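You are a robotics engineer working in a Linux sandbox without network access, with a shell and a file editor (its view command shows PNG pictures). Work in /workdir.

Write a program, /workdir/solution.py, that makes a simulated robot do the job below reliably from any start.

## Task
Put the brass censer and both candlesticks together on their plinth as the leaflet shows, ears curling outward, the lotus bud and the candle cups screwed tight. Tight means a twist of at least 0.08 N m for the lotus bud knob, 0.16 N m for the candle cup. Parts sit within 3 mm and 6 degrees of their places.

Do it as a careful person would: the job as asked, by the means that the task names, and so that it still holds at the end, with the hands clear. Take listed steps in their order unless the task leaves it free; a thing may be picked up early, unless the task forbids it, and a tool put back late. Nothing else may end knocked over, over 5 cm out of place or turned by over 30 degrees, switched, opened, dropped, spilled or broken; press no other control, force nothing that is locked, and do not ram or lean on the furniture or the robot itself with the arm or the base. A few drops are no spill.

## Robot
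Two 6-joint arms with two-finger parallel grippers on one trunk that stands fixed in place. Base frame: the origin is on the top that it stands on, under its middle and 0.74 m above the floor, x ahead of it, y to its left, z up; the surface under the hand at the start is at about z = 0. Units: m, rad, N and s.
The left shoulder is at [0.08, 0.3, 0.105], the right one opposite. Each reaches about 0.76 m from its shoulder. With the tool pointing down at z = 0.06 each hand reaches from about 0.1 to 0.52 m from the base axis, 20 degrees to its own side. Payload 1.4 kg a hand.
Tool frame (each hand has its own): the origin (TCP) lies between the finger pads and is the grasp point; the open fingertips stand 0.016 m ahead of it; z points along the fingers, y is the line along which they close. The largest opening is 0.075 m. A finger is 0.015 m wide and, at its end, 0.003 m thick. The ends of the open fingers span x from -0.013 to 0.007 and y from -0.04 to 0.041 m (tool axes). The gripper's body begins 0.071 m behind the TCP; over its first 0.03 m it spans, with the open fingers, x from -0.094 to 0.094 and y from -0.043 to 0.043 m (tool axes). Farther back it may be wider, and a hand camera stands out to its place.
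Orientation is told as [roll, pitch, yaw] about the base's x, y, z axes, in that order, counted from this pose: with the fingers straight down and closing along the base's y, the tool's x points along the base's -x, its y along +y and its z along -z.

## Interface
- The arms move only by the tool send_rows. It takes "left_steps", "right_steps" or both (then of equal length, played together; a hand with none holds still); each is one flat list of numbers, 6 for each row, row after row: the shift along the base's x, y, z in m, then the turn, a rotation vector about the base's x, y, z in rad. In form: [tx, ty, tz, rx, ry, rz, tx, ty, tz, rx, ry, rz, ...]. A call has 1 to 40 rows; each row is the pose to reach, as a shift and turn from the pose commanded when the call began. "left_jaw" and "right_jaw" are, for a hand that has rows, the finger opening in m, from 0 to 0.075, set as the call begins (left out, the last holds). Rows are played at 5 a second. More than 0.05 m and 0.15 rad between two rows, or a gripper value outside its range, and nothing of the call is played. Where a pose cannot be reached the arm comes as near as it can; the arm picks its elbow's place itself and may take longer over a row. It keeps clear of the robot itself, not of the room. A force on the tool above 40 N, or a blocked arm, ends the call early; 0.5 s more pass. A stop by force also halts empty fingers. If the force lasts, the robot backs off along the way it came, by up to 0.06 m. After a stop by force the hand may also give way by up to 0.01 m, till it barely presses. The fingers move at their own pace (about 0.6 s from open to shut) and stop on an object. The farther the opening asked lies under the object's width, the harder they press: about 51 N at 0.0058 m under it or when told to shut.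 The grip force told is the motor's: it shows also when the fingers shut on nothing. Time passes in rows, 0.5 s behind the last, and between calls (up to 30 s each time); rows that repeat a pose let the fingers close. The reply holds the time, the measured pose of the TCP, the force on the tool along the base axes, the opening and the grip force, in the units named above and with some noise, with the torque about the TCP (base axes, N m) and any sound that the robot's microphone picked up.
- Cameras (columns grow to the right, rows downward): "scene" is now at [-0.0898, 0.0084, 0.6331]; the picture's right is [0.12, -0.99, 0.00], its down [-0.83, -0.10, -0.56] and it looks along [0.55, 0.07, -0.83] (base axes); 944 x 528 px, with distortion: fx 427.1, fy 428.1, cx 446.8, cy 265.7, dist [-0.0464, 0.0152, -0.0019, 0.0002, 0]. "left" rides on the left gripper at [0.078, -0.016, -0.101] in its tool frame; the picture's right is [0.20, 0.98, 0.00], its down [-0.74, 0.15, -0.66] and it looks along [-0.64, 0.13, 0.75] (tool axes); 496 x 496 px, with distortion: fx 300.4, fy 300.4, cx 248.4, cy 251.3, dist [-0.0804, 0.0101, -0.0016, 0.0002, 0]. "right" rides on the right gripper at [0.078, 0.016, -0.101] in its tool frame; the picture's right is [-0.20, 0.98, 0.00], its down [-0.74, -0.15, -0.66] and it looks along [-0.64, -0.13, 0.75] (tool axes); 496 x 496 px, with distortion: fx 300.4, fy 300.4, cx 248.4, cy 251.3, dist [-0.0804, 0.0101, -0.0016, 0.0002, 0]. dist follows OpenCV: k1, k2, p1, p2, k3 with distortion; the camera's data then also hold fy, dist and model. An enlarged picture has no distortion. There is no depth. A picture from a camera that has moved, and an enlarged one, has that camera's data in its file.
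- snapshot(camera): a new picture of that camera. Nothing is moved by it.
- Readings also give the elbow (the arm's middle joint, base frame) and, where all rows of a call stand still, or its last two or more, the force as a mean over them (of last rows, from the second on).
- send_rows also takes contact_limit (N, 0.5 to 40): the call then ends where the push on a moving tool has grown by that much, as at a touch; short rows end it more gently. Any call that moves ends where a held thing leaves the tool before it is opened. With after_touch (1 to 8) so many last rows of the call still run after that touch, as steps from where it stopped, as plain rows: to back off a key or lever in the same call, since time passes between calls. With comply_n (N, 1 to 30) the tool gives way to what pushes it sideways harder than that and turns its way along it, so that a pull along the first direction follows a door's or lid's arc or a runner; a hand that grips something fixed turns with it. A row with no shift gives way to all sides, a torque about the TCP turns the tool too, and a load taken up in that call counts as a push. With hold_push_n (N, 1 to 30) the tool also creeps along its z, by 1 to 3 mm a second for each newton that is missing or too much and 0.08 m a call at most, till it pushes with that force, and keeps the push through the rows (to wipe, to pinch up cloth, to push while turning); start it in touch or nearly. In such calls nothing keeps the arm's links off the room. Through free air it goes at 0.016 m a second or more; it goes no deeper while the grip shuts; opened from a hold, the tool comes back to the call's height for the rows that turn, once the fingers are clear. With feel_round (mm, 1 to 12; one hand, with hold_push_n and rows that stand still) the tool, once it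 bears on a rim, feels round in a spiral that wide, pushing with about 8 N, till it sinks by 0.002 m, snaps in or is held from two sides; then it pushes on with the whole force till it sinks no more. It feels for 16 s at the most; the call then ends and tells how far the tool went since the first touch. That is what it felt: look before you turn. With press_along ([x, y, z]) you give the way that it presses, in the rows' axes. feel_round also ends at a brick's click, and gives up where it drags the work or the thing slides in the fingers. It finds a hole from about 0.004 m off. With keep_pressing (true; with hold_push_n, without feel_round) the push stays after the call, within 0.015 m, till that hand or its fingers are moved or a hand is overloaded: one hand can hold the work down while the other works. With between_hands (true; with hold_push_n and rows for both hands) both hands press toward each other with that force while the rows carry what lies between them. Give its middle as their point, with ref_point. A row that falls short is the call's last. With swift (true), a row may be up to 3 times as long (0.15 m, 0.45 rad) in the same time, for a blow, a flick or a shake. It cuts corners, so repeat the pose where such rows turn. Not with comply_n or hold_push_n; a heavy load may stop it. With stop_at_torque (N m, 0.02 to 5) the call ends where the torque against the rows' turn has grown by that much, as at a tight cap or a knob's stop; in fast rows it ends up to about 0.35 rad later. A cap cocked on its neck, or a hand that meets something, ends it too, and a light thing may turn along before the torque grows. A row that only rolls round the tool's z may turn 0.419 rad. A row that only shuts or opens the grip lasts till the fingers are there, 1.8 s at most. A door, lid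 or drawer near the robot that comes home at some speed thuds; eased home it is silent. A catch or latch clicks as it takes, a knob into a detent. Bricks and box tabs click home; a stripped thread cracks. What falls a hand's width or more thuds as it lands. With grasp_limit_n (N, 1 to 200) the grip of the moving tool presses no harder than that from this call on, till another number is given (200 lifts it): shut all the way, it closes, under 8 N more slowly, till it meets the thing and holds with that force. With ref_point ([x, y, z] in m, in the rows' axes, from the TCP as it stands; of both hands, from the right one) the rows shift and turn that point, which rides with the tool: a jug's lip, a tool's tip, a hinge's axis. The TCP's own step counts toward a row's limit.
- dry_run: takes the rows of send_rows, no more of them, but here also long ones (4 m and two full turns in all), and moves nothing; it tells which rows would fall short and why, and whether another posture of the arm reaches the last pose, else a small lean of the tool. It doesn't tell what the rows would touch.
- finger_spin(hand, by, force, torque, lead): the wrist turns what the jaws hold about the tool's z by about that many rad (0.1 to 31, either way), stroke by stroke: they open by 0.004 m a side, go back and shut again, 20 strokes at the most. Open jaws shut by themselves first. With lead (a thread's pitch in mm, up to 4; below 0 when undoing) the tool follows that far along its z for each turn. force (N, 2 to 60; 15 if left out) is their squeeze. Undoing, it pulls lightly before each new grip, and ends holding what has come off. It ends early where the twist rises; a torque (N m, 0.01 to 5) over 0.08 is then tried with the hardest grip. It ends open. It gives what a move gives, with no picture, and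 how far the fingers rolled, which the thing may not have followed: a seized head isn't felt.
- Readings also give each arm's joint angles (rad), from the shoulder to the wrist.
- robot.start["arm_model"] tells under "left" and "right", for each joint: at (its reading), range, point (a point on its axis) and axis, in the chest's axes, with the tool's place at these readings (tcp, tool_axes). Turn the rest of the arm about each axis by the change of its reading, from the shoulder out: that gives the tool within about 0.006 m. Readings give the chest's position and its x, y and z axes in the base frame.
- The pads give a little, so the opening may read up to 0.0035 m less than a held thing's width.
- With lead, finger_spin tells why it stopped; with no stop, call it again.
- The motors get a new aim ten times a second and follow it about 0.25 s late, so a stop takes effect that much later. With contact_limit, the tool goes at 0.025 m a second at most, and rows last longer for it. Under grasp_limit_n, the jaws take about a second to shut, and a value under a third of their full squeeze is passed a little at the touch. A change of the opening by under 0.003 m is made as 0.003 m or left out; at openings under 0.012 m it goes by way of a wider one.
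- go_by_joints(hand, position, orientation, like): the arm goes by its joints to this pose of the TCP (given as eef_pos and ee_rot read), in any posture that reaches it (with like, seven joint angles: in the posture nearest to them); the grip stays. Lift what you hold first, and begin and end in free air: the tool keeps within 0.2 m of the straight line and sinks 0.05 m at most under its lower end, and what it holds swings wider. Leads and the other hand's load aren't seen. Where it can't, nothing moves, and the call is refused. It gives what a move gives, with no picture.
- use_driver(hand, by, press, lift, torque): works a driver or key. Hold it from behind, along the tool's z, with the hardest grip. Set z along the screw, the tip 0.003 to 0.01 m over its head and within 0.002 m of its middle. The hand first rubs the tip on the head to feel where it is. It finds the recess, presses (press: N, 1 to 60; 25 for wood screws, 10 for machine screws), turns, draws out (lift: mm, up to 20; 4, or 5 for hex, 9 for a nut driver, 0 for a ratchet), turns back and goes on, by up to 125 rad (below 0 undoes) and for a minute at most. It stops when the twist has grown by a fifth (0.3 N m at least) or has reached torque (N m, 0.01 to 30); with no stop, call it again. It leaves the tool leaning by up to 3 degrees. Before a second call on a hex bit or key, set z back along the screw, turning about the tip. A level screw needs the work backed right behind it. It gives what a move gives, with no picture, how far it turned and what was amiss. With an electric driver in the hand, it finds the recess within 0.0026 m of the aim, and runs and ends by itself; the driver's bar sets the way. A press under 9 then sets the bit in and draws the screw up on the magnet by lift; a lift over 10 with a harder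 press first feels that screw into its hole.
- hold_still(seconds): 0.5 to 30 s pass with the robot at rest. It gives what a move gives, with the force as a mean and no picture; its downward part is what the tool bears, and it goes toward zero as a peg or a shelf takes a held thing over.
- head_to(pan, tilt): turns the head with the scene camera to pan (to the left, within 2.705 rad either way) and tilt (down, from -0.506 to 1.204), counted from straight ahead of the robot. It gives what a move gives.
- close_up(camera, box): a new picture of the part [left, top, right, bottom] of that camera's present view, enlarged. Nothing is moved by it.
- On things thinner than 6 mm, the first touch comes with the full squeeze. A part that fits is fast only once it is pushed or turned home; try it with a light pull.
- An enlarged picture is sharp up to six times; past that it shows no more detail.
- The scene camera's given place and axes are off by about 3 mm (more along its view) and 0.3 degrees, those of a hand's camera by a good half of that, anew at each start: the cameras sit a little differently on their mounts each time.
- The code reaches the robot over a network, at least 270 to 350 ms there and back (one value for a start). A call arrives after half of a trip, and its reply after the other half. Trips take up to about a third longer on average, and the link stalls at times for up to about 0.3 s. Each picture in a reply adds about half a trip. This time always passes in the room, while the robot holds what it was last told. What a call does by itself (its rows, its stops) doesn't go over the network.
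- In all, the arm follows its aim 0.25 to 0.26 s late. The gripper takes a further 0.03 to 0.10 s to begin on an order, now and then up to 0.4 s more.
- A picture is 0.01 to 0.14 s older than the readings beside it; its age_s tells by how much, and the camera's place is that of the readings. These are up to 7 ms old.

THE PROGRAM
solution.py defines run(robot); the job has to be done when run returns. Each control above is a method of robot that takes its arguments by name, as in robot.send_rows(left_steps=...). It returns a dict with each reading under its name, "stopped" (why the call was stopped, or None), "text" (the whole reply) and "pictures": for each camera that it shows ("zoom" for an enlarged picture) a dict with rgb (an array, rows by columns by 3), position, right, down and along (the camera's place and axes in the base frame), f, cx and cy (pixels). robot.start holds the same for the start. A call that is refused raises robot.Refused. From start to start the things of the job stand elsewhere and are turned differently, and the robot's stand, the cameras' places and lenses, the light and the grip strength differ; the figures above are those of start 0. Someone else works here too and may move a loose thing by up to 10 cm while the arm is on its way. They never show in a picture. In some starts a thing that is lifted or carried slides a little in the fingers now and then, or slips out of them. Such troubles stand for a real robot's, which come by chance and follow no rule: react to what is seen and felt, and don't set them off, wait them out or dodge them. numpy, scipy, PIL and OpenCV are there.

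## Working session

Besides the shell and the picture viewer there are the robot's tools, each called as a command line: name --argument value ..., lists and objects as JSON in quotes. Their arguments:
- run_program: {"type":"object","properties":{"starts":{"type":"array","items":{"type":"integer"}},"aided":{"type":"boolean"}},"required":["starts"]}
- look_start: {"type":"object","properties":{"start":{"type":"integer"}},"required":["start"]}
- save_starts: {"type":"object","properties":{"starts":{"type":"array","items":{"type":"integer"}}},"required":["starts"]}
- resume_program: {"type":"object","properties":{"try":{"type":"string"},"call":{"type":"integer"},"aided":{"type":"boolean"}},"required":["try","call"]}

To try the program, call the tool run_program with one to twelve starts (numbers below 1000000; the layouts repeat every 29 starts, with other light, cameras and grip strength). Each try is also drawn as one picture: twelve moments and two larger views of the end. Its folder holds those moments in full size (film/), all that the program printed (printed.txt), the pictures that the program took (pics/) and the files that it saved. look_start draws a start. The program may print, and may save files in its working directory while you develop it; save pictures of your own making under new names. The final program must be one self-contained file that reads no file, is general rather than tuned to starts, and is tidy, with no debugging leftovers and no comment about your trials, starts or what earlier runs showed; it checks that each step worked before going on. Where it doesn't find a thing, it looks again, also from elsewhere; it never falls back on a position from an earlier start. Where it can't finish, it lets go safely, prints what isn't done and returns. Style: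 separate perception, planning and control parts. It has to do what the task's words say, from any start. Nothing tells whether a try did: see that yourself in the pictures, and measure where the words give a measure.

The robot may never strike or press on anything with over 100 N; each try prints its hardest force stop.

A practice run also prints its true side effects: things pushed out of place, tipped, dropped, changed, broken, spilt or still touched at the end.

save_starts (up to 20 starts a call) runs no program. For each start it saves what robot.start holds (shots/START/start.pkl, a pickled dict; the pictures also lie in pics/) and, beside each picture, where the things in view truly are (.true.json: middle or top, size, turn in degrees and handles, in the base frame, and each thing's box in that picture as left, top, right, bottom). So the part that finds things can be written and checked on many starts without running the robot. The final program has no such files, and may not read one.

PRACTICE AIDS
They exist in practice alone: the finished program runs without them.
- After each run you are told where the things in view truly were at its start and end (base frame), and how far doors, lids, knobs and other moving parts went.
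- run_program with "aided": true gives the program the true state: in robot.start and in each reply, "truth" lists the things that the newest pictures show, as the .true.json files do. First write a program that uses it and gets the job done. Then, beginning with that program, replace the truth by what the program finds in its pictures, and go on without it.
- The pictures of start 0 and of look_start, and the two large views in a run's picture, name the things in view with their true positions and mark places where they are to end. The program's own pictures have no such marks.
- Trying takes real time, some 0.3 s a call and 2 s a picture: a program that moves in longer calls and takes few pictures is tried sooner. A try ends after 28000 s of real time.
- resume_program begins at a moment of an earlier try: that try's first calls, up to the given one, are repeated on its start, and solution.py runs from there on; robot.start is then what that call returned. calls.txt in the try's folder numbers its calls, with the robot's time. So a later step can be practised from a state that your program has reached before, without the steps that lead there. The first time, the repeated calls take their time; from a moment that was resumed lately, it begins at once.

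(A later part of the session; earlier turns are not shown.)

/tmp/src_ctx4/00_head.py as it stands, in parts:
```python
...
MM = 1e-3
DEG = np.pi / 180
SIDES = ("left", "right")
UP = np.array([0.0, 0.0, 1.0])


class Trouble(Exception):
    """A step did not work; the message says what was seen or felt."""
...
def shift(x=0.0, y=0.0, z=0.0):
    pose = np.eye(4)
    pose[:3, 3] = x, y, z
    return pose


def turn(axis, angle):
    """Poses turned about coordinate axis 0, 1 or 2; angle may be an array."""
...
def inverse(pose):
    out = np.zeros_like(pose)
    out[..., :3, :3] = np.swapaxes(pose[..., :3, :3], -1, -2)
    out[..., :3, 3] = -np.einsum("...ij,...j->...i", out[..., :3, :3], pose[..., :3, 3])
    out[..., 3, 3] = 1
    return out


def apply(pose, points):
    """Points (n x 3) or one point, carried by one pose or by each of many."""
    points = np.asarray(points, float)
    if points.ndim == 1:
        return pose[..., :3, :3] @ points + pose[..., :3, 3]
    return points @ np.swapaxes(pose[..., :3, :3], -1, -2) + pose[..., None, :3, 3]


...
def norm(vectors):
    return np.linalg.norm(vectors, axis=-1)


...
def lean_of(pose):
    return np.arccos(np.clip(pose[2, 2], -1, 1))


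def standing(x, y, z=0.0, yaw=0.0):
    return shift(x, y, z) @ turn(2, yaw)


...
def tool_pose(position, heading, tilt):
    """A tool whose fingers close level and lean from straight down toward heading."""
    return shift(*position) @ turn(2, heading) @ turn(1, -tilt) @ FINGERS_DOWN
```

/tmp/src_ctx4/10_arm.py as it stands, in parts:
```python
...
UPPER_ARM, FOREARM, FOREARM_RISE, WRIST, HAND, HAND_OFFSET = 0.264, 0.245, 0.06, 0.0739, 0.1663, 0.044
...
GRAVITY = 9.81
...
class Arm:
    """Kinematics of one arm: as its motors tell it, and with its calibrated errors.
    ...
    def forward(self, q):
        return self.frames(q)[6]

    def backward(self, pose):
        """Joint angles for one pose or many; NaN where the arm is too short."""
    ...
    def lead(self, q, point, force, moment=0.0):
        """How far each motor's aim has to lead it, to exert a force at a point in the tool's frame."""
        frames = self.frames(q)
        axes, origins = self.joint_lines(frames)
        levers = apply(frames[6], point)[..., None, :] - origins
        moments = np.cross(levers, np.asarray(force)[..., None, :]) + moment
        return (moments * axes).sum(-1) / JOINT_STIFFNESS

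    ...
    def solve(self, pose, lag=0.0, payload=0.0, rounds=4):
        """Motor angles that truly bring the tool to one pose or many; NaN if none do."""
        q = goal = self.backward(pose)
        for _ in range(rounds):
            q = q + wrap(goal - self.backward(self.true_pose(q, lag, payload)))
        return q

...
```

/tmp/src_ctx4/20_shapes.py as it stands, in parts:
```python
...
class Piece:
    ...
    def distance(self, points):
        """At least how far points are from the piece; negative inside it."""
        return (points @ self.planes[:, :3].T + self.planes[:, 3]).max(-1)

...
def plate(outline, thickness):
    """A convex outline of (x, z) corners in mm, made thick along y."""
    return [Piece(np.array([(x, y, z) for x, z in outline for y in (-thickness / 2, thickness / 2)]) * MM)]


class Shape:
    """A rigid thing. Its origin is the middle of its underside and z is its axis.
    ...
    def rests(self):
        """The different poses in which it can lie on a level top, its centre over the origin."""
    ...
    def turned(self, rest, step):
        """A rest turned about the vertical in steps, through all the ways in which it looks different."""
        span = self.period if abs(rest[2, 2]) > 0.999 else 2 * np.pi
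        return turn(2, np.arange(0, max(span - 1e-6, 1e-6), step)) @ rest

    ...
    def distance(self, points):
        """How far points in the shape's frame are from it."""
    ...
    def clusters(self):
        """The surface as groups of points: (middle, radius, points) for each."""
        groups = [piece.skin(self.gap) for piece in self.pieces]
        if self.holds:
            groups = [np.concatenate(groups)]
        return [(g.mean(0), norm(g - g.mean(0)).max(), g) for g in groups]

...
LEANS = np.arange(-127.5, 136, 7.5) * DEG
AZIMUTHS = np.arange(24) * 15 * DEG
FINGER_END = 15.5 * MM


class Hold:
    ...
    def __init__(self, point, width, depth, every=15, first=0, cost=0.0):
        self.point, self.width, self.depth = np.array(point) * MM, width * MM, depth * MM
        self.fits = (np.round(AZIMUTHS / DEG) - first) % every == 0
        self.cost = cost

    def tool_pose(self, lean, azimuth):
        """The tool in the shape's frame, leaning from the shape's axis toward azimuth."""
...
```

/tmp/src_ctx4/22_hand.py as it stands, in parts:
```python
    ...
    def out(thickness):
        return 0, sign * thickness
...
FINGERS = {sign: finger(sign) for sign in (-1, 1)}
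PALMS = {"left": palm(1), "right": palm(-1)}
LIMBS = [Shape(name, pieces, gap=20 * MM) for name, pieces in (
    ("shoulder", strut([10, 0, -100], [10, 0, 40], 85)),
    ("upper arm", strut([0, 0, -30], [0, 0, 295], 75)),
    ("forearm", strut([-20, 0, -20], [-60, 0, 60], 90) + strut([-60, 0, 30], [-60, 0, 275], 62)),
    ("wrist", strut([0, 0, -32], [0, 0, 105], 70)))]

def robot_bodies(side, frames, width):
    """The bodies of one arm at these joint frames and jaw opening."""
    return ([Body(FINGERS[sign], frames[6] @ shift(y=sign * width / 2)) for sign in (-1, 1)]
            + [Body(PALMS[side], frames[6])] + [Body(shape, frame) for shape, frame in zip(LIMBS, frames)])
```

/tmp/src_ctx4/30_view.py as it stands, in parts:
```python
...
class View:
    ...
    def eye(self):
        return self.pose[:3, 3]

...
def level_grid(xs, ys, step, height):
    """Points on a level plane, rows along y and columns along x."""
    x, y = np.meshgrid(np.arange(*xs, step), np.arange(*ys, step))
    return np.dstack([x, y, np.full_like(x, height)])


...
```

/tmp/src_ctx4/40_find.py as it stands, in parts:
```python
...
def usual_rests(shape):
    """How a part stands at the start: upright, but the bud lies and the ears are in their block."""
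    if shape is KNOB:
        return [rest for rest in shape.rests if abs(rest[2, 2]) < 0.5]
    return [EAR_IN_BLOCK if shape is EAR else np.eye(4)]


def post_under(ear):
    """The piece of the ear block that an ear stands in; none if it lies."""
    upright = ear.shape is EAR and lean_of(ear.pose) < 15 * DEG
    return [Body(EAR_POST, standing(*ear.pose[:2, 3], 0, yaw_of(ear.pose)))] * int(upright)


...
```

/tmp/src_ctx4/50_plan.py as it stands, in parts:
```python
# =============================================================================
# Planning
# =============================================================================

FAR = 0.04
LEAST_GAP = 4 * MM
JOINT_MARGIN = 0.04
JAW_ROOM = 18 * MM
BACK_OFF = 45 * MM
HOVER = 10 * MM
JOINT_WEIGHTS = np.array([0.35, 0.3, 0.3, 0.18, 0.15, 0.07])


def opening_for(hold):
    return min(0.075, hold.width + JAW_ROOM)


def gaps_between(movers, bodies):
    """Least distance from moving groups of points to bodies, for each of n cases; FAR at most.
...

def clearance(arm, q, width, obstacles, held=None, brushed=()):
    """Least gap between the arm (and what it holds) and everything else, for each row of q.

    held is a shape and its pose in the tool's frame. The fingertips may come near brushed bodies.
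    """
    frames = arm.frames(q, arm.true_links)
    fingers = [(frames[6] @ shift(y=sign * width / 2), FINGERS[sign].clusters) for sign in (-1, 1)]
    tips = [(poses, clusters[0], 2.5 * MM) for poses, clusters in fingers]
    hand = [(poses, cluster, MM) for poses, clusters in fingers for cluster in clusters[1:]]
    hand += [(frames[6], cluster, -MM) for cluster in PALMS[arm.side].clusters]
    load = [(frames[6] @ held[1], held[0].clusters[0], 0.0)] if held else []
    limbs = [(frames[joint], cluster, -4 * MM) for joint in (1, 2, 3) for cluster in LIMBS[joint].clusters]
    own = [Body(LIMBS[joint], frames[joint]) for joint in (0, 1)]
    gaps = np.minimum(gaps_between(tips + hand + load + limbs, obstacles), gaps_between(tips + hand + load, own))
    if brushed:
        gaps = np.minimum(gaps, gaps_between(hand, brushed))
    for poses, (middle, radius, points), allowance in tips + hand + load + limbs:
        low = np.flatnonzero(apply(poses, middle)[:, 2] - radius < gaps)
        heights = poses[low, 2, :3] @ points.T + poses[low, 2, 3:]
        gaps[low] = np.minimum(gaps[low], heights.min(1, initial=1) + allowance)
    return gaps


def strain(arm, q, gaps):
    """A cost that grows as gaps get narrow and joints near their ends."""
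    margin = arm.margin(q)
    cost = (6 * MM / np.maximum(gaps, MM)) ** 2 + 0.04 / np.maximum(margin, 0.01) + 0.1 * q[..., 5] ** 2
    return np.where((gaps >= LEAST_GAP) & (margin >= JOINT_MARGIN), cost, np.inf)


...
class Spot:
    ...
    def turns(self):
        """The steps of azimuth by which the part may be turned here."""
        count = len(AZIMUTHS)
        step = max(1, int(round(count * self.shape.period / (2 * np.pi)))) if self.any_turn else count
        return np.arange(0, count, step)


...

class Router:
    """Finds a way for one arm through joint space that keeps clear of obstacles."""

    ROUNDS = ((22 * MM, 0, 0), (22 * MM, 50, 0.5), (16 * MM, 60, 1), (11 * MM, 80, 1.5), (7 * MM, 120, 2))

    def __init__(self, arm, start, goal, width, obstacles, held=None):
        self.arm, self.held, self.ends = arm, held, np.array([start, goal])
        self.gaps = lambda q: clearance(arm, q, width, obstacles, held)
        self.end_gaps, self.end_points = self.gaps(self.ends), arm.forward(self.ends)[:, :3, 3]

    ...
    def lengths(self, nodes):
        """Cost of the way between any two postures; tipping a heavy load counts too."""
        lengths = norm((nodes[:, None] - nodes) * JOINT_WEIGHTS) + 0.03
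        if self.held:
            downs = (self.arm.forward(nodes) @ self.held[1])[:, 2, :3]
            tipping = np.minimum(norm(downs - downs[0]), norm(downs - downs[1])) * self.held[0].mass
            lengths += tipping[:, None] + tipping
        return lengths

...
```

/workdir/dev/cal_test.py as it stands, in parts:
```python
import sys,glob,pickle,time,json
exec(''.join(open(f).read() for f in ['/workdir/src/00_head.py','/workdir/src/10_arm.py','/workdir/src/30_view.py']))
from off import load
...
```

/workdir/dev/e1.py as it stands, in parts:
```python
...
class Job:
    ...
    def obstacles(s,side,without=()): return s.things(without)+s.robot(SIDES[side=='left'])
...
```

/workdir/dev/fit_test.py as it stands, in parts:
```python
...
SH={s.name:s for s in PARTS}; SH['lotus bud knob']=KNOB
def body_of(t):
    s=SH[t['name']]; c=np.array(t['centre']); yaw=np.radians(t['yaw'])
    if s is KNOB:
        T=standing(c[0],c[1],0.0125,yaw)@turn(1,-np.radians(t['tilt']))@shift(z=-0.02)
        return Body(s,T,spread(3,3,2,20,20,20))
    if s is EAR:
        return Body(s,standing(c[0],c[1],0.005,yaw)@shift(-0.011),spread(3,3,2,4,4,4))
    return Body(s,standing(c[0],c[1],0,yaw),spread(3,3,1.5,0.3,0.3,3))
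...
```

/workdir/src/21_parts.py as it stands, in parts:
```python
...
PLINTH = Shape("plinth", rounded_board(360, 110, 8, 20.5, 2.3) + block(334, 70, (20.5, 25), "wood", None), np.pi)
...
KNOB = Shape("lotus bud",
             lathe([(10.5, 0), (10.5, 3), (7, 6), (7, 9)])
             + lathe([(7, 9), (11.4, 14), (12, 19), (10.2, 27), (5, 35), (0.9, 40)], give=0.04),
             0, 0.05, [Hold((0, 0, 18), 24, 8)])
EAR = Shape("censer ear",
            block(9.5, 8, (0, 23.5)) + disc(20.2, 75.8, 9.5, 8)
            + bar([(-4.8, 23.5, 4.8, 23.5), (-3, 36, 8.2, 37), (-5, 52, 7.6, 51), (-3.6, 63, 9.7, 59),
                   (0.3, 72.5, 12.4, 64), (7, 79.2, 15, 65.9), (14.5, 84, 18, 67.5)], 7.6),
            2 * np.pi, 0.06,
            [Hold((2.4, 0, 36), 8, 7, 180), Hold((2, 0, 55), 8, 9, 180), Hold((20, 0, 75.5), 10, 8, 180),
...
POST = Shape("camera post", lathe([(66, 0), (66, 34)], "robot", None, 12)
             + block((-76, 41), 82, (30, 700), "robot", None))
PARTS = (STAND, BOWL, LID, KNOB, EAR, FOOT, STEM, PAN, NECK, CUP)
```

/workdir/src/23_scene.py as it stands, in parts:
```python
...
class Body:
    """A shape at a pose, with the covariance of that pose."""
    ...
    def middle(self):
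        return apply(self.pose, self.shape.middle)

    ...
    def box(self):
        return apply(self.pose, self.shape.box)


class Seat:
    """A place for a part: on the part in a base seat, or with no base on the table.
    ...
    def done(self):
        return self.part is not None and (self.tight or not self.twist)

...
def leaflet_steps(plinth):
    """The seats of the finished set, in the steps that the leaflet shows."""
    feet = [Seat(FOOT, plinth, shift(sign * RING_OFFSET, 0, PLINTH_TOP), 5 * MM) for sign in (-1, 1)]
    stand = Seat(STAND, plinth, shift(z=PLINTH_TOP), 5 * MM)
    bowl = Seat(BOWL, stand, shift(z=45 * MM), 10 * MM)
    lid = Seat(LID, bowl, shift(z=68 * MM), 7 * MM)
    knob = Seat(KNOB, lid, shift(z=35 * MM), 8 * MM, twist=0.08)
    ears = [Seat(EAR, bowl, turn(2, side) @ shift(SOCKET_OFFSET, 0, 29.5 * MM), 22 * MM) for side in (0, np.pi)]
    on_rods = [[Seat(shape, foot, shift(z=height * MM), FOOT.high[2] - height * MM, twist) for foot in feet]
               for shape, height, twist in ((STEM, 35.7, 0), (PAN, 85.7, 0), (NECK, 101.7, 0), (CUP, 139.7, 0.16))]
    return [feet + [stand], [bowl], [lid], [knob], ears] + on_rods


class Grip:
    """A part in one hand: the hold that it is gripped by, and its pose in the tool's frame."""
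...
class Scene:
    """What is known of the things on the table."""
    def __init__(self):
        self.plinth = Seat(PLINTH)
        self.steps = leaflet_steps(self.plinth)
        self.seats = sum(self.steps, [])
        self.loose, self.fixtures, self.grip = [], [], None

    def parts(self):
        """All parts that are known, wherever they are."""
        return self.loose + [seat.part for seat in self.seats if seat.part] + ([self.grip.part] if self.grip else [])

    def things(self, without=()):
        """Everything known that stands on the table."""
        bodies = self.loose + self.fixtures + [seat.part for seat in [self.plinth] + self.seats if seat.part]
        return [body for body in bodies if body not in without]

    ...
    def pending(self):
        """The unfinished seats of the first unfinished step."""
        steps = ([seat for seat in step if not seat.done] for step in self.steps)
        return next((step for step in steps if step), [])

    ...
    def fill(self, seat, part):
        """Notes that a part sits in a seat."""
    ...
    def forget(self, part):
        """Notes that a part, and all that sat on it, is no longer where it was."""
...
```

```bash
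cd /workdir; python3 - <<'EOF'
s=open('/workdir/src/50_plan.py').read()
a=s.index('def strain('); b=s.index('class Router:')
s=s[:a]+s[b:]
s=s.replace('''# Planning
''','''# Planning: ways that keep clear
''')
s=s.replace('''FAR = 0.04
LEAST_GAP = 4 * MM
JOINT_MARGIN = 0.04
JAW_ROOM = 18 * MM
BACK_OFF = 45 * MM
HOVER = 10 * MM
JOINT_WEIGHTS = np.array([0.35, 0.3, 0.3, 0.18, 0.15, 0.07])


def opening_for(hold):
    return min(0.075, hold.width + JAW_ROOM)
''','''FAR = 0.04
JOINT_WEIGHTS = np.array([0.35, 0.3, 0.3, 0.18, 0.15, 0.07])
POST_BODY = Body(POST, np.eye(4))
''')
s=s.replace('''def clearance(arm, q, width, obstacles, held=None, brushed=()):
    """Least gap between the arm (and what it holds) and everything else, for each row of q.

    held is a shape and its pose in the tool's frame. The fingertips may come near brushed bodies.
    """
    frames = arm.frames(q, arm.true_links)
    fingers = [(frames[6] @ shift(y=sign * width / 2), FINGERS[sign].clusters) for sign in (-1, 1)]
    tips = [(poses, clusters[0], 2.5 * MM) for poses, clusters in fingers]
    hand = [(poses, cluster, MM) for poses, clusters in fingers for cluster in clusters[1:]]
    hand += [(frames[6], cluster, -MM) for cluster in PALMS[arm.side].clusters]
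    load = [(frames[6] @ held[1], held[0].clusters[0], 0.0)] if held else []
''','''def hand_movers(side, tools, width):
    """The fingertips, and the rest of the hand, as movers."""
    fingers = [(tools @ shift(y=sign * width / 2), FINGERS[sign].clusters) for sign in (-1, 1)]
    return ([(poses, clusters[0], 2.5 * MM) for poses, clusters in fingers],
            [(poses, cluster, MM) for poses, clusters in fingers for cluster in clusters[1:]]
            + [(tools, cluster, -MM) for cluster in PALMS[side].clusters])


def clearance(arm, q, width, obstacles, grip=None, brushed=()):
    """Least gap between the arm (with what it grips) and everything else, for each row of q.

    The fingertips may come near brushed bodies.
    """
    frames = arm.frames(q, arm.true_links)
    tips, hand = hand_movers(arm.side, frames[6], width)
    load = [(frames[6] @ grip.pose, grip.part.shape.clusters[0], 0.0)] if grip else []
''')
s=s.replace("gaps_between(tips + hand + load + limbs, obstacles), gaps_between(tips + hand + load, own))",
"gaps_between(tips + hand + load + limbs, [POST_BODY] + obstacles),\n                      gaps_between(tips + hand + load, own))")
s=s.replace("width, obstacles, held=None):\n        self.arm, self.held, self.ends = arm, held,","width, obstacles, grip=None):\n        self.arm, self.grip, self.ends = arm, grip,")
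s=s.replace("clearance(arm, q, width, obstacles, held)","clearance(arm, q, width, obstacles, grip)")
s=s.replace('''        if self.held:
            downs = (self.arm.forward(nodes) @ self.held[1])[:, 2, :3]
            tipping = np.minimum(norm(downs - downs[0]), norm(downs - downs[1])) * self.held[0].mass''','''        if self.grip:
            downs = (self.arm.forward(nodes) @ self.grip.pose)[:, 2, :3]
            tipping = np.minimum(norm(downs - downs[0]), norm(downs - downs[1])) * self.grip.part.shape.mass''')
open('/workdir/src/50_plan.py','w').write(s.rstrip('\n')+'\n\n\n')
s=open('/workdir/src/22_hand.py').read()
s=s.replace('''def robot_bodies(side, frames, width):
    """The bodies of one arm at these joint frames and jaw opening."""
    return ([Body(FINGERS[sign], frames[6] @ shift(y=sign * width / 2)) for sign in (-1, 1)]
            + [Body(PALMS[side], frames[6])] + [Body(shape, frame) for shape, frame in zip(LIMBS, frames)])
''','''def hand_bodies(side, tool, width):
    return [Body(FINGERS[sign], tool @ shift(y=sign * width / 2)) for sign in (-1, 1)] + [Body(PALMS[side], tool)]


def robot_bodies(side, frames, width):
    """The bodies of one arm at these joint frames and jaw opening."""
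    return hand_bodies(side, frames[6], width) + [Body(shape, frame) for shape, frame in zip(LIMBS, frames)]
''')
open('/workdir/src/22_hand.py','w').write(s)
s=open('/workdir/src/20_shapes.py').read()
s=s.replace('''        self.cost = cost

''','''        self.opening = min(WIDE_OPEN, self.width + 18 * MM)
        self.cost = cost

''').replace("FINGER_END = 15.5 * MM\n","FINGER_END = 15.5 * MM\nWIDE_OPEN = 75 * MM\n")
open('/workdir/src/20_shapes.py','w').write(s)
s=open('/workdir/src/00_head.py').read()
s=s.replace('''SIDES = ("left", "right")
''','''SIDES = ("left", "right")
OTHER = {"left": "right", "right": "left"}
''')
open('/workdir/src/00_head.py','w').write(s)
s=open('/workdir/src/23_scene.py').read()
s=s.replace("return [feet + [stand], [bowl]","return [[stand], feet, [bowl]")
open('/workdir/src/23_scene.py','w').write(s)
EOF
cat > src/55_grasp.py <<'EOF'
# =============================================================================
# Planning: grasps
# =============================================================================

LEAST_GAP = 4 * MM
JOINT_MARGIN = 0.035
BACK_OFF = 40 * MM
HOVER = 8 * MM
AZIMUTH_STEP = AZIMUTHS[1]


def strain(arm, q, gaps, strict=1.0):
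    """A cost that grows as gaps get narrow and joints near their ends."""
    margin = arm.margin(q)
    cost = (6 * MM / np.maximum(gaps, MM)) ** 2 + 0.04 / np.maximum(margin, 0.01) + 0.1 * q[..., 5] ** 2
    return np.where((gaps >= strict * LEAST_GAP) & (margin >= strict * JOINT_MARGIN), cost, np.inf)


def clockwise(costs, steps):
    """For each azimuth (the last axis), the costs of it and of the next steps clockwise."""
    return np.array([np.roll(costs, step, -1) for step in range(steps + 1)])


class Spot:
    """A pose that a part is taken from or put at, with what each arm can do there.

    The part goes straight up from it by rise. others gives for each side the bodies of the
    other arm. At a seat the part may be turned to any way in which it looks the same, and
    the hand must be able to give a screwed part its first turn.
    """

    FIRST_TURN = 4

    def __init__(self, shape, pose, rise, things, others, seat=None, part=None, shunned=()):
        self.shape, self.pose, self.rise, self.seat, self.part, self.shunned = shape, pose, rise, seat, part, shunned
        self.brushed = [body for body in things if body.shape.holds and norm(body.pose[:2, 3] - pose[:2, 3]) < 0.01]
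        self.obstacles = {side: [b for b in things if b not in self.brushed] + others[side] for side in SIDES}
        self.sweep = self.FIRST_TURN if seat and seat.twist else 0
        every = max(1, round(shape.period / AZIMUTH_STEP)) if seat else len(AZIMUTHS)
        self.turns = np.arange(0, len(AZIMUTHS), every)
        self.tables = {}

    def gaps(self, arm, q, hold, opened):
        return clearance(arm, q, hold.opening if opened else hold.width, self.obstacles[arm.side], None,
                         self.brushed + [Body(self.shape, self.pose)] * opened)

    def costs(self, arm, hold, tools, strict=1.0):
        """Cost of taking or leaving the part with each tool pose; inf where it can't be done.

        The shut hand goes straight up, and the open hand backs off along its fingers.
        """
        stages = [(tools, True), (shift(z=self.rise) @ tools, False), (tools @ shift(z=-BACK_OFF), True),
                  (tools @ shift(z=-BACK_OFF / 2), True)]
        stages += [(shift(z=height) @ tools, False) for height in np.arange(0.02, self.rise - 0.005, 0.025)]
        costs = np.where(tools[:, 2, 2] < -0.3, 0.0, np.inf)
        for poses, _ in stages[:3]:
            live = np.flatnonzero(costs < np.inf)
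            costs[live[arm.margin(arm.backward(poses[live])) < -0.1]] = np.inf
        for poses, opened in stages:
            live = np.flatnonzero(costs < np.inf)
            q = arm.solve(poses[live], rounds=2)
            costs[live[arm.margin(q) < 0]] = np.inf
            q, live = q[costs[live] < np.inf], live[costs[live] < np.inf]
            if len(live):
                costs[live] = np.maximum(costs[live], strain(arm, q, self.gaps(arm, q, hold, opened), strict))
        weight = np.cross(self.pose[:3, :3] @ (self.shape.centre - hold.point), self.shape.mass * GRAVITY * UP)
        costs += np.nan_to_num(10 * abs(tools[:, :3, 1] @ weight))
        for tool in self.shunned:
            costs += 3 * (norm(tools[:, :3, 3] - tool[:3, 3]) + 0.05 * abs(tools - tool)[:, :3, :3].max((1, 2)) < 0.03)
        return costs

    def table(self, arm):
        """Cost of each grasp, by hold, lean and azimuth."""
        if arm.side not in self.tables:
            costs = np.array([hold.cost + self.costs(arm, hold, (self.pose @ grasps).reshape(-1, 4, 4))
                              for hold, grasps in zip(self.shape.holds, self.shape.grasps)])
            costs = clockwise(costs.reshape(self.shape.grasps.shape[:3]), self.sweep).max(0)
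            self.tables[arm.side] = (np.min([np.roll(costs, -k, 2) for k in self.turns], 0)
                                     + 0.25 * (LEANS[:, None] - 27 * DEG) ** 2)
        return self.tables[arm.side]

    def grasp(self, side, costs, flat_index):
        index = np.unravel_index(flat_index, costs.shape)
        return Grasp(side, self.shape.holds[index[0]], self.shape.grasps[index], costs[index])

    def grasps(self, arm):
        """All grasps that work here."""
        costs = self.table(arm)
        return [self.grasp(arm.side, costs, index) for index in np.flatnonzero(np.isfinite(costs))]

    def spin_for(self, arm, grip):
        """The best turn of a gripped part here, and how far the hand can go on clockwise; None if none works."""
        costs = self.costs(arm, grip.hold, self.pose @ turn(2, AZIMUTHS) @ inverse(grip.pose), strict=0.4)
        reach = np.cumprod(np.isfinite(clockwise(costs, 8)), 0).sum(0) - 1
        total = clockwise(costs, self.sweep).max(0) - 0.1 * reach * (self.sweep > 0)
        best = self.turns[total[self.turns].argmin()]
        return (AZIMUTHS[best], reach[best] * AZIMUTH_STEP) if np.isfinite(total[best]) else None


class Grasp:
    """A way for one hand to grip a part; pose is the tool's in the part's frame."""

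    def __init__(self, side, hold, pose, cost=0.0):
        self.side, self.hold, self.pose, self.cost = side, hold, pose, cost


def direct_grasp(arms, source, target):
    """The cheapest grasp that serves at both spots; None if there is none."""
    grasps = []
    for side, arm in arms.items():
        near = max(norm(spot.pose[:2, 3] - arm.base[:2]) for spot in (source, target)) < 0.74
        if near and np.isfinite(source.table(arm)).any():
            costs = source.table(arm) + target.table(arm)
            grasps.append(source.grasp(side, costs, costs.argmin()))
    return cheapest(grasps)


def cheapest(choices):
    return min((c for c in choices if c and np.isfinite(c.cost)), key=lambda choice: choice.cost, default=None)


class Stroke:
    """A way to turn a seated part: a grasp at azimuth 0, and the azimuths to come in at, begin at and end at."""

    def __init__(self, grasp, entry, begin, end, cost):
        self.grasp, self.entry, self.begin, self.end, self.cost = grasp, entry, begin, end, cost


def best_stroke(arm, spot, press, longest):
    """The best stroke of one arm that can press down with press (N), of longest steps at most."""
    hold, grasps = spot.shape.holds[0], spot.shape.grasps[0]
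    tools = (spot.pose @ grasps).reshape(-1, 4, 4)
    q = arm.solve(tools, rounds=2)
    live = np.flatnonzero((arm.margin(q) > 0) & (tools[:, 2, 2] < -0.45))
    if not len(live):
        return None
    q = q[live]
    aims = q + arm.lead(q, np.zeros(3), -press * UP)
    robot = [body for body in spot.obstacles[arm.side] if body.shape.look == "robot"]
    pressable = (arm.margin(aims) > 0.015) & (clearance(arm, aims, hold.width, robot) > 2 * LEAST_GAP)
    costs = np.full(len(tools), np.inf)
    costs[live] = np.where(pressable, strain(arm, q, spot.gaps(arm, q, hold, True)), np.inf)
    costs, entries = costs.reshape(grasps.shape[:2]), spot.costs(arm, hold, tools).reshape(grasps.shape[:2])
    strokes = []
    for steps in range(3, longest + 1):
        ways_in = clockwise(entries, steps)
        total = clockwise(costs, steps).max(0) + 0.3 * ways_in.min(0) + 2 * LEANS[:, None] ** 2 + 25 / steps
        lean, begin = np.unravel_index(total.argmin(), total.shape)
        azimuths = (begin - np.array([ways_in[:, lean, begin].argmin(), 0, steps])) * AZIMUTH_STEP
        strokes.append(Stroke(Grasp(arm.side, hold, grasps[lean, 0]), *azimuths, total.min()))
    return cheapest(strokes)


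class Handover:
    """A part passes from one hand to the other, with the giving tool at a pose in the air."""

    def __init__(self, giving, taking, tool, cost):
        self.giving, self.taking, self.tool, self.cost = giving, taking, tool, cost


def hand_gaps(pairs):
    """Least gaps between two hands at one part, as the second comes in and the first leaves."""
    gaps = np.empty(len(pairs))
    for holds in {(a.hold, b.hold) for a, b in pairs}:
        chosen = [i for i, (a, b) in enumerate(pairs) if (a.hold, b.hold) == holds]
        first, second = (np.array([pairs[i][k].pose for i in chosen]) for k in (0, 1))
        giver, taker = pairs[0][0].side, pairs[0][1].side
        stages = [stage for back in (shift(), shift(z=-BACK_OFF / 2), shift(z=-BACK_OFF))
                  for stage in ((first, holds[0].width, second @ back, holds[1].opening),
                                (first @ back, holds[0].opening, second, holds[1].width))]
        gaps[chosen] = np.min([gaps_between(sum(hand_movers(taker, b, b_width), []), hand_bodies(giver, a, a_width))
                               for a, a_width, b, b_width in stages], 0)
    return gaps


def best_handover(arms, givings, takings, things, rng):
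    """The best handover from one of the giving grasps to one of the taking ones; None if there is none."""
    if not givings or not takings:
        return None
    pairs = list(itertools.product(givings, takings))
    pairs = [pairs[i] for i in rng.permutation(len(pairs))[:500]]
    gaps = hand_gaps(pairs)
    pairs = [(a, b, a.cost + b.cost + (10 * MM / gap) ** 2) for (a, b), gap in zip(pairs, gaps) if gap > 1.5 * LEAST_GAP]
    if not pairs:
        return None
    pairs = sorted(pairs, key=lambda pair: pair[2])[:40]
    giver, taker = arms[pairs[0][0].side], arms[pairs[0][1].side]
    q = rng.uniform([0.3, -0.7, 0.9, -0.6, 0.5, -1.8], [1.4, 0.6, 2.4, 1.4, 2.6, 1.8], (30000, 6))
    tools = giver.forward(q)
    q = q[(abs(tools[:, :3, 3] - [0.33, 0, 0.28]) < [0.1, 0.13, 0.06]).all(1) & (tools[:, 2, 2] < 0.2)]
    which = rng.integers(0, len(pairs), len(q))
    tools = giver.frames(q, giver.true_links)[6]
    reaching = tools @ np.array([inverse(a.pose) @ b.pose for a, b, _ in pairs])[which]
    margins = np.min([arm.margin(arm.solve(poses @ shift(z=-back), rounds=1))
                      for arm, poses in ((giver, tools), (taker, reaching)) for back in (0, BACK_OFF)], 0)
    costs = np.array([cost for _, _, cost in pairs])[which] + 0.3 / np.maximum(margins, 1e-3) + reaching[:, 2, 2]
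    kept = [i for i in np.argsort(costs)[:80] if margins[i] > 0.12]
    if not kept:
        return None
    q, other = q[kept], taker.solve(reaching[kept], rounds=2)
    for arm, own, far_arm, far in ((giver, q, taker, other), (taker, other, giver, q)):
        limbs = robot_bodies(far_arm.side, far_arm.frames(far, far_arm.true_links), 0.0)[3:]
        costs[kept] += strain(arm, own, clearance(arm, own, 0.03, things + limbs) / 3)
    best = kept[costs[kept].argmin()]
    return cheapest([Handover(*pairs[which[best]][:2], tools[best], costs[best])])


EOF
cat > src/56_planner.py <<'EOF'
# =============================================================================
# Planning: the next move
# =============================================================================

PARKED = 0.34, 1.3, 0.27, 0.7
PARKED_IN_FRONT = 0.29, -0.3, 0.35, 1.0


def raised_posture(arm, radius, heading, height, tilt):
    """Joint angles with the tool above all parts; heading counts outward from straight ahead."""
    heading *= arm.sign
    place = arm.base[:2] + radius * np.array([np.cos(heading), np.sin(heading)])
    return arm.backward(tool_pose([*place, height], heading, tilt))


class Move:
    """A part is taken with a grasp, to go to a seat; with no seat, to lie better."""

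    def __init__(self, part, grasp, seat):
        self.part, self.grasp, self.seat, self.tries = part, grasp, seat, 0


class Planner:
    """Chooses which part goes next, with which hand and grasp, and by what way."""

    def __init__(self, arms, scene, rng):
        self.arms, self.scene, self.rng, self.shunned = arms, scene, rng, []

    def spot(self, shape, pose, rise, without=(), **details):
        others = {OTHER[side]: robot_bodies(side, arm.frames(raised_posture(arm, *PARKED)), WIDE_OPEN)
                  for side, arm in self.arms.items()}
        return Spot(shape, pose, rise, self.scene.things(without), others, shunned=self.shunned, **details)

    def source(self, part):
        spot = self.spot(part.shape, part.pose, 35 * MM, [part], part=part)
        spot.rise = max([spot.rise] + [body.box[:, 2].max() - part.pose[2, 3] + HOVER for body in spot.brushed])
        return spot

    def target(self, seat, without=()):
        return self.spot(seat.shape, seat.pose, seat.entry + HOVER, without, seat=seat)

    def next_move(self, seats):
        """The first move toward filling one of the seats, which all take the same shape."""
        parts = [part for part in self.scene.loose if part.shape is seats[0].shape]
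        sources = [self.source(part) for part in parts]
        pairs = list(itertools.product(sources, [self.target(seat, parts) for seat in seats]))
        direct = {pair: direct_grasp(self.arms, *pair) for pair in pairs}
        cost = {(a, b): direct[a, b].cost if direct[a, b] else 20 + 5 * norm(a.pose[:3, 3] - b.pose[:3, 3])
                for a, b in pairs}

        def with_twin(pair):
            return 1.001 * cost[pair] + sum(cost[other] for other in pairs if not set(other) & set(pair))

        for source, target in sorted(pairs, key=with_twin):
            if direct[source, target]:
                return Move(source.part, direct[source, target], target.seat)
            move = self.by_relay(source, target) or self.by_handover(source, target)
            if move:
                return move
        grasps = [(grasp, source) for source in sources for arm in self.arms.values() for grasp in source.grasps(arm)]
        if not grasps:
            raise Trouble(f"no hand can get at the {seats[0].shape.name}")
        grasp, source = min(grasps, key=lambda choice: choice[0].cost + self.rng.uniform(0, 2))
        return Move(source.part, grasp, None)

    def by_relay(self, source, target):
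        """A move to a place on the table where the part stands and can be gripped anew."""
        if source.shape is EAR:
            return None
        users = [[arm for arm in self.arms.values() if np.isfinite(spot.table(arm)).any()] for spot in (source, target)]
        best = None
        for place in self.free_places(source.part, users)[:10] if all(users) else ():
            for rest in source.shape.turned(np.eye(4), 60 * DEG):
                seat = Seat(source.shape, offset=shift(*place) @ rest)
                first = direct_grasp(self.arms, source, self.target(seat, [source.part]))
                second = first and direct_grasp(self.arms, self.spot(source.shape, seat.pose, 35 * MM, [source.part]),
                                                target)
                if second:
                    first.cost += second.cost
                    if cheapest([best and best.grasp, first]) is first:
                        best = Move(source.part, first, seat)
            if best and best.grasp.cost < 8:
                break
        return best

    def by_handover(self, source, target):
        handover = cheapest([best_handover(self.arms, source.grasps(self.arms[side]),
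                                           target.grasps(self.arms[OTHER[side]]),
                                           self.scene.things([source.part]), self.rng) for side in SIDES])
        return handover and Move(source.part, handover.giving, target.seat)

    def handover(self, grip, seat):
        """A handover of the gripped part to a grasp that can seat it; None if there is none."""
        takings = self.target(seat).grasps(self.arms[OTHER[grip.side]])
        return best_handover(self.arms, [Grasp(grip.side, grip.hold, inverse(grip.pose))], takings,
                             self.scene.things(), self.rng)

    def free_places(self, part, users):
        """Places on the table with room for a part, well apart; first those handy to an arm of each group."""
        places = level_grid((0.05, 0.52), (-0.7, 0.7), 0.02, 0.0).reshape(-1, 3)
        places = places[(places[:, :2] @ self.scene.table[:, :2].T + self.scene.table[:, 2]).max(1) < 0]
        room = np.min([body.shape.distance(apply(inverse(body.pose), places + 0.015 * UP))
                       for body in self.scene.things([part]) + [POST_BODY]], 0) - part.shape.high[0]
        costs = (0.03 / np.maximum(room, MM)) ** 2
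        for arms in users:
            costs += np.min([((norm(places[:, :2] - arm.base[:2]) - 0.35) / 0.15) ** 4 for arm in arms], 0)
        chosen = []
        for index in np.argsort(costs):
            if room[index] > 0.012 and all(norm(places[index] - other) > 0.05 for other in chosen):
                chosen.append(places[index])
        return chosen

    def place_to_rest(self, grip):
        """A seat on the table where the gripped part can be left."""
        shape, arm = grip.part.shape, self.arms[grip.side]
        places = self.free_places(grip.part, [[arm], [arm], [self.arms[OTHER[grip.side]]]])[:12]
        for rest, place in itertools.product(shape.rests[shape is EAR:], places):
            for pose in self.rng.permutation(shape.turned(rest, 30 * DEG)):
                seat = Seat(shape, offset=shift(*place) @ pose)
                room = gaps_between([(seat.pose[None], shape.clusters[0], 0.0)], self.scene.things())[0]
                if room > 0.01 and self.target(seat).spin_for(arm, grip):
                    return seat
        raise Trouble(f"there is no place to set the {shape.name} down")

    def stroke(self, seat, press, longest):
        spot = self.spot(seat.shape, seat.pose, 0.0, [seat.part])
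        return cheapest([best_stroke(arm, spot, press, longest) for arm in self.arms.values()])


EOF
python3 - <<'EOF'
s=open('/workdir/src/23_scene.py').read()
s=s.replace('''        self.loose, self.fixtures, self.grip = [], [], None
''','''        self.loose, self.fixtures, self.grip = [], [], None
        self.table = None

    def note_table(self):
        """Takes the area between the things found and the robot's stand as sure to be table."""
        points = [body.middle[:2] for body in self.things()] + [(0, 0.3), (0, -0.3)]
        self.table = ConvexHull(points).equations
''')
open('/workdir/src/23_scene.py','w').write(s)
EOF
cat dev/plan_test.py
```

```text
exec(open('/workdir/dev/fit_test.py').read().split("if __name__")[0])
ARMS={s:Arm(s) for s in SIDES}
PARK={s:ARMS[s].backward(tool_pose([0.13,0.58*ARMS[s].sign,0.27],1.3*ARMS[s].sign,0.7)) for s in SIDES}
def world(i):
    T=things(i); parts=[body_of(t) for t in T if t['name'] in SH]; p=[t for t in T if 'plinth' in t['name']][0]
    pl=Body(PLINTH,standing(*p['centre'][:2],0,np.radians(p['yaw']))); E=[b for b in parts if b.shape is EAR]
    blk=Body(EAR_BLOCK,standing(*((E[0].pose[:2,3]+E[-1].pose[:2,3])/2),0,yaw_of(E[0].pose)))
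    return parts,pl,blk
def obst(bodies):
    return {s:bodies+[Body(POST,np.eye(4))]+robot_bodies(o,ARMS[o].true_frames(PARK[o]),0.075) for s,o in zip(SIDES,SIDES[::-1])}
if __name__=='__main__':
  for i in map(int,sys.argv[1:]) if sys.argv[1:] else range(29):
    parts,pl,blk=world(i); P=pl.pose; t0=time.time(); done=[]; out=[]
    steps=[(FOOT,shift(s*RING_OFFSET,0,PLINTH_TOP),5) for s in(1,-1)]+[(STAND,shift(z=PLINTH_TOP),5),(BOWL,shift(z=.0655),10),(LID,shift(z=.1335),7),(KNOB,shift(z=.1685),8)]
    steps+=[(EAR,turn(2,a)@shift(SOCKET_OFFSET,0,.095),23) for a in(0,np.pi)]+[(sh,shift(s*RING_OFFSET,0,z*MM),168.5-z) for sh,z in((STEM,56),(PAN,106),(NECK,122),(CUP,160)) for s in(1,-1)]
    for sh,rel,entry in steps:
        C=[b for b in parts if b.shape is sh and b not in done]; best=None; why=''
        if not C: out.append('?'); b=Body(sh,P@rel); parts.append(b); done.append(b); continue
        br=[b for b in done if norm(b.pose[:2,3]-(P@rel)[:2,3])<0.01 or (sh is EAR and b.shape is BOWL)]
        for b in C:
            O=obst([o for o in parts if o is not b]+[pl,blk])
            src=Spot(sh,b.pose,0.035,O,[blk] if sh is EAR else []); tg=Spot(sh,P@rel,entry*MM+HOVER,O,br,True)
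            m=best_move(ARMS,src,tg)
            why+='('+''.join(s[0] for s in SIDES if np.isfinite(src.table(ARMS[s])).any())+'>'+''.join(s[0] for s in SIDES if np.isfinite(tg.table(ARMS[s])).any())+')'
            if m and(best is None or m.cost<best[0].cost): best=m,b
        b=best[1] if best else C[0]; b.pose=P@rel; done.append(b)
        nm=sh.name.split()[-1]
        out.append(f"{nm}:{best[0].side[0]}{best[0].lean/DEG:.0f}/{best[0].cost:.1f}" if best else nm.upper()+why)
    print(i,' '.join(out),f'{time.time()-t0:.1f}s')
```

```bash
cd /workdir; cat > dev/plan_test.py <<'EOF'
exec(open('/workdir/dev/fit_test.py').read().split("if __name__")[0])
ARMS={s:Arm(s) for s in SIDES}
def world(i):
    T=things(i); sc=Scene(); sc.loose=[body_of(t) for t in T if t['name'] in SH]; p=[t for t in T if 'plinth' in t['name']][0]
    for b in sc.loose:
        if b.shape is EAR: b.pose=b.pose@shift(-0.0025)@turn(1,3*DEG); sc.fixtures+=post_under(b)
        if b.shape is KNOB: b.pose=standing(*b.middle[:2],0,np.arctan2(b.pose[1,2],b.pose[0,2]))@(lambda r:turn(2,-np.arctan2(r[1,2],r[0,2]))@r)(usual_rests(KNOB)[0])
    sc.plinth.part=Body(PLINTH,standing(*p['centre'][:2],0,np.radians(p['yaw'])))
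    sc.fixtures.append(Body(Shape('leaflet',plate([(0,0),(160,285),(200,285),(250,0)],500)),shift(0.53,0.1)))
    sc.note_table(); return sc
def lean_deg(g): return round(np.arccos(-g.pose[2,2])/DEG)
if __name__=='__main__':
  for i in map(int,sys.argv[1:]) if sys.argv[1:] else range(29):
    sc=world(i); pl=Planner(ARMS,sc,np.random.default_rng(0)); out=[]; t0=time.time(); n=0
    while (seats:=sc.pending()) and n<30:
        n+=1; sh=seats[0].shape; nm=sh.name.split()[-1]
        def force(seat):
            b=next((b for b in sc.loose if b.shape is sh),None) or Body(sh,None); b.pose=seat.pose; sc.fill(seat,b); seat.tight=True
        if not any(b.shape is sh for b in sc.loose): out.append('?'); force(seats[0]); continue
        try: m=pl.next_move(seats)
        except Trouble as e: out.append(nm.upper()+'!take'); force(seats[0]); continue
        g=m.grasp; tag=f"{nm}:{g.side[0]}{lean_deg(g)}/{g.cost:.0f}"
        if m.seat is None: out.append(nm.upper()+'!plan'); force(seats[0]); continue
        sc.forget(m.part); sc.grip=Grip(g.side,m.part,g.hold,inverse(g.pose))
        sp=pl.target(m.seat).spin_for(ARMS[g.side],sc.grip)
        if not sp:
            h=pl.handover(sc.grip,m.seat)
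            if not h: out.append(tag+'!HAND'); sc.grip=None; m.part.pose=m.seat.pose; sc.fill(m.seat,m.part); continue
            g=h.taking; tag+=f">{g.side[0]}{lean_deg(g)}h{EAR.holds.index(g.hold) if sh is EAR else ''}/{h.cost:.0f}"; sc.grip=Grip(g.side,m.part,g.hold,inverse(g.pose)); sp=pl.target(m.seat).spin_for(ARMS[g.side],sc.grip)
        m.part.pose=m.seat.pose@turn(2,sp[0]); sc.fill(m.seat,m.part)
        if m.seat.base is None: tag+='R'
        if m.seat.twist:
            for P,L in((3,10),(16,5)):
                s=pl.stroke(m.seat,P,L); tag+=f"[{s.grasp.side[0]}{lean_deg(s.grasp)},{(s.begin-s.end)/DEG:.0f}]" if s else '[NONE]'
            m.seat.tight=True
        if g.cost>6 or '[' in tag or 'R' in tag or '>' in tag: out.append(tag)
    print(i,' '.join(out),f'{time.time()-t0:.0f}s',flush=True)
EOF
cat > /tmp/t.py <<'EOF'
exec(open('/workdir/dev/ofl.py').read())
for s in PARTS: print(s.name,[(round(lean_of(r)/DEG),round(apply(r,s.centre)[2]*1000)) for r in s.rests])
EOF
python3 /tmp/t.py; (python3 dev/plan_test.py 0 1 2 3 4 5 6 > /tmp/p1.txt 2>&1 &  python3 dev/plan_test.py 7 8 9 10 11 12 13 14 > /tmp/p2.txt 2>&1; wait); cat /tmp/p1.txt /tmp/p2.txt
```

```text
censer stand [(0, 16), (90, 40), (90, 28), (116, 33), (124, 35), (124, 35), (124, 35), (124, 35), (145, 37), (180, 39)]
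censer bowl [(0, 40), (33, 43), (45, 39), (54, 41), (54, 41), (81, 43), (81, 43), (81, 43), (90, 61), (96, 43), (96, 43), (118, 41), (118, 41), (118, 41), (141, 45), (141, 45), (180, 35)]
censer lid [(0, 15), (90, 28), (136, 22), (180, 28)]
lotus bud [(0, 17), (85, 12), (103, 12), (180, 23)]
censer ear [(0, 51), (71, 14), (90, 12), (90, 4), (90, 4), (157, 37)]
candlestick foot [(0, 17), (101, 27)]
fluted stem [(0, 23), (78, 18), (94, 17), (102, 17), (180, 27)]
drip pan [(0, 5), (90, 40), (180, 11)]
plain neck [(0, 19), (90, 12), (180, 19)]
candle cup [(0, 20), (80, 15), (180, 14)]
0 bud:r52/1[l30,120][r23,75] ? ? cup:r45/0[r30,105][r30,75] cup:r30/1[l30,90][l23,75] 11s
1 bud:r105/2>l38h/4[r23,120][r23,75] cup:r38/0[l30,120][r23,75] ? 14s
2 bud:l52/1[l23,120][l23,75] EAR!plan STEM!plan PAN!take cup:l30/0[l38,120][l30,75] ? 22s
3 ? bud:l38/3R bud:l38/0[r30,120][r23,75] ? cup:l38/0[l30,120][l23,75] cup:r38/0[r30,135][r23,75] 15s
4 bud:l38/2R bud:l38/0[l23,120][l23,75] EAR!plan cup:l38/0[l30,120][l23,75] ? 13s
5 ? ? cup:l38/0[l30,120][l23,75] cup:r38/0[r23,105][r23,75] 13s
6 bud:r30/5R bud:r38/0[l23,120][l23,75] ? cup:r38/0[r23,120][r23,75] cup:l38/0[l23,105][l23,75] 14s
7 bud:r52/1[r23,120][r23,75] ? cup:l38/0[r23,120][r23,75] cup:r38/0[r23,120][r23,75] 12s
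8 bud:r68/1[r23,135][r23,75] cup:l38/0[l23,120][l23,75] ? 12s
9 ? ? cup:r38/0[r30,135][r23,75] cup:l38/0[l30,135][l23,75] 13s
10 bud:r120/3>l45h/4[l23,120][l23,75] PAN!take cup:l30/0[r23,120][r23,75] ? 17s
11 ? cup:l38/0[r30,135][r23,75] CUP!plan 13s
12 bud:r68/4[l23,120][l23,75] ? cup:r38/0[r30,135][r23,75] cup:l38/0[l23,105][l23,75] 12s
13 FOOT!take BUD!take ? ? cup:l38/0[l30,120][l23,75] cup:r38/0[r23,120][r23,75] 10s
14 bud:r38/2R bud:r38/1[l30,105][l23,75] EAR!plan cup:l30/0[l23,105][l23,75] ? 14s
```

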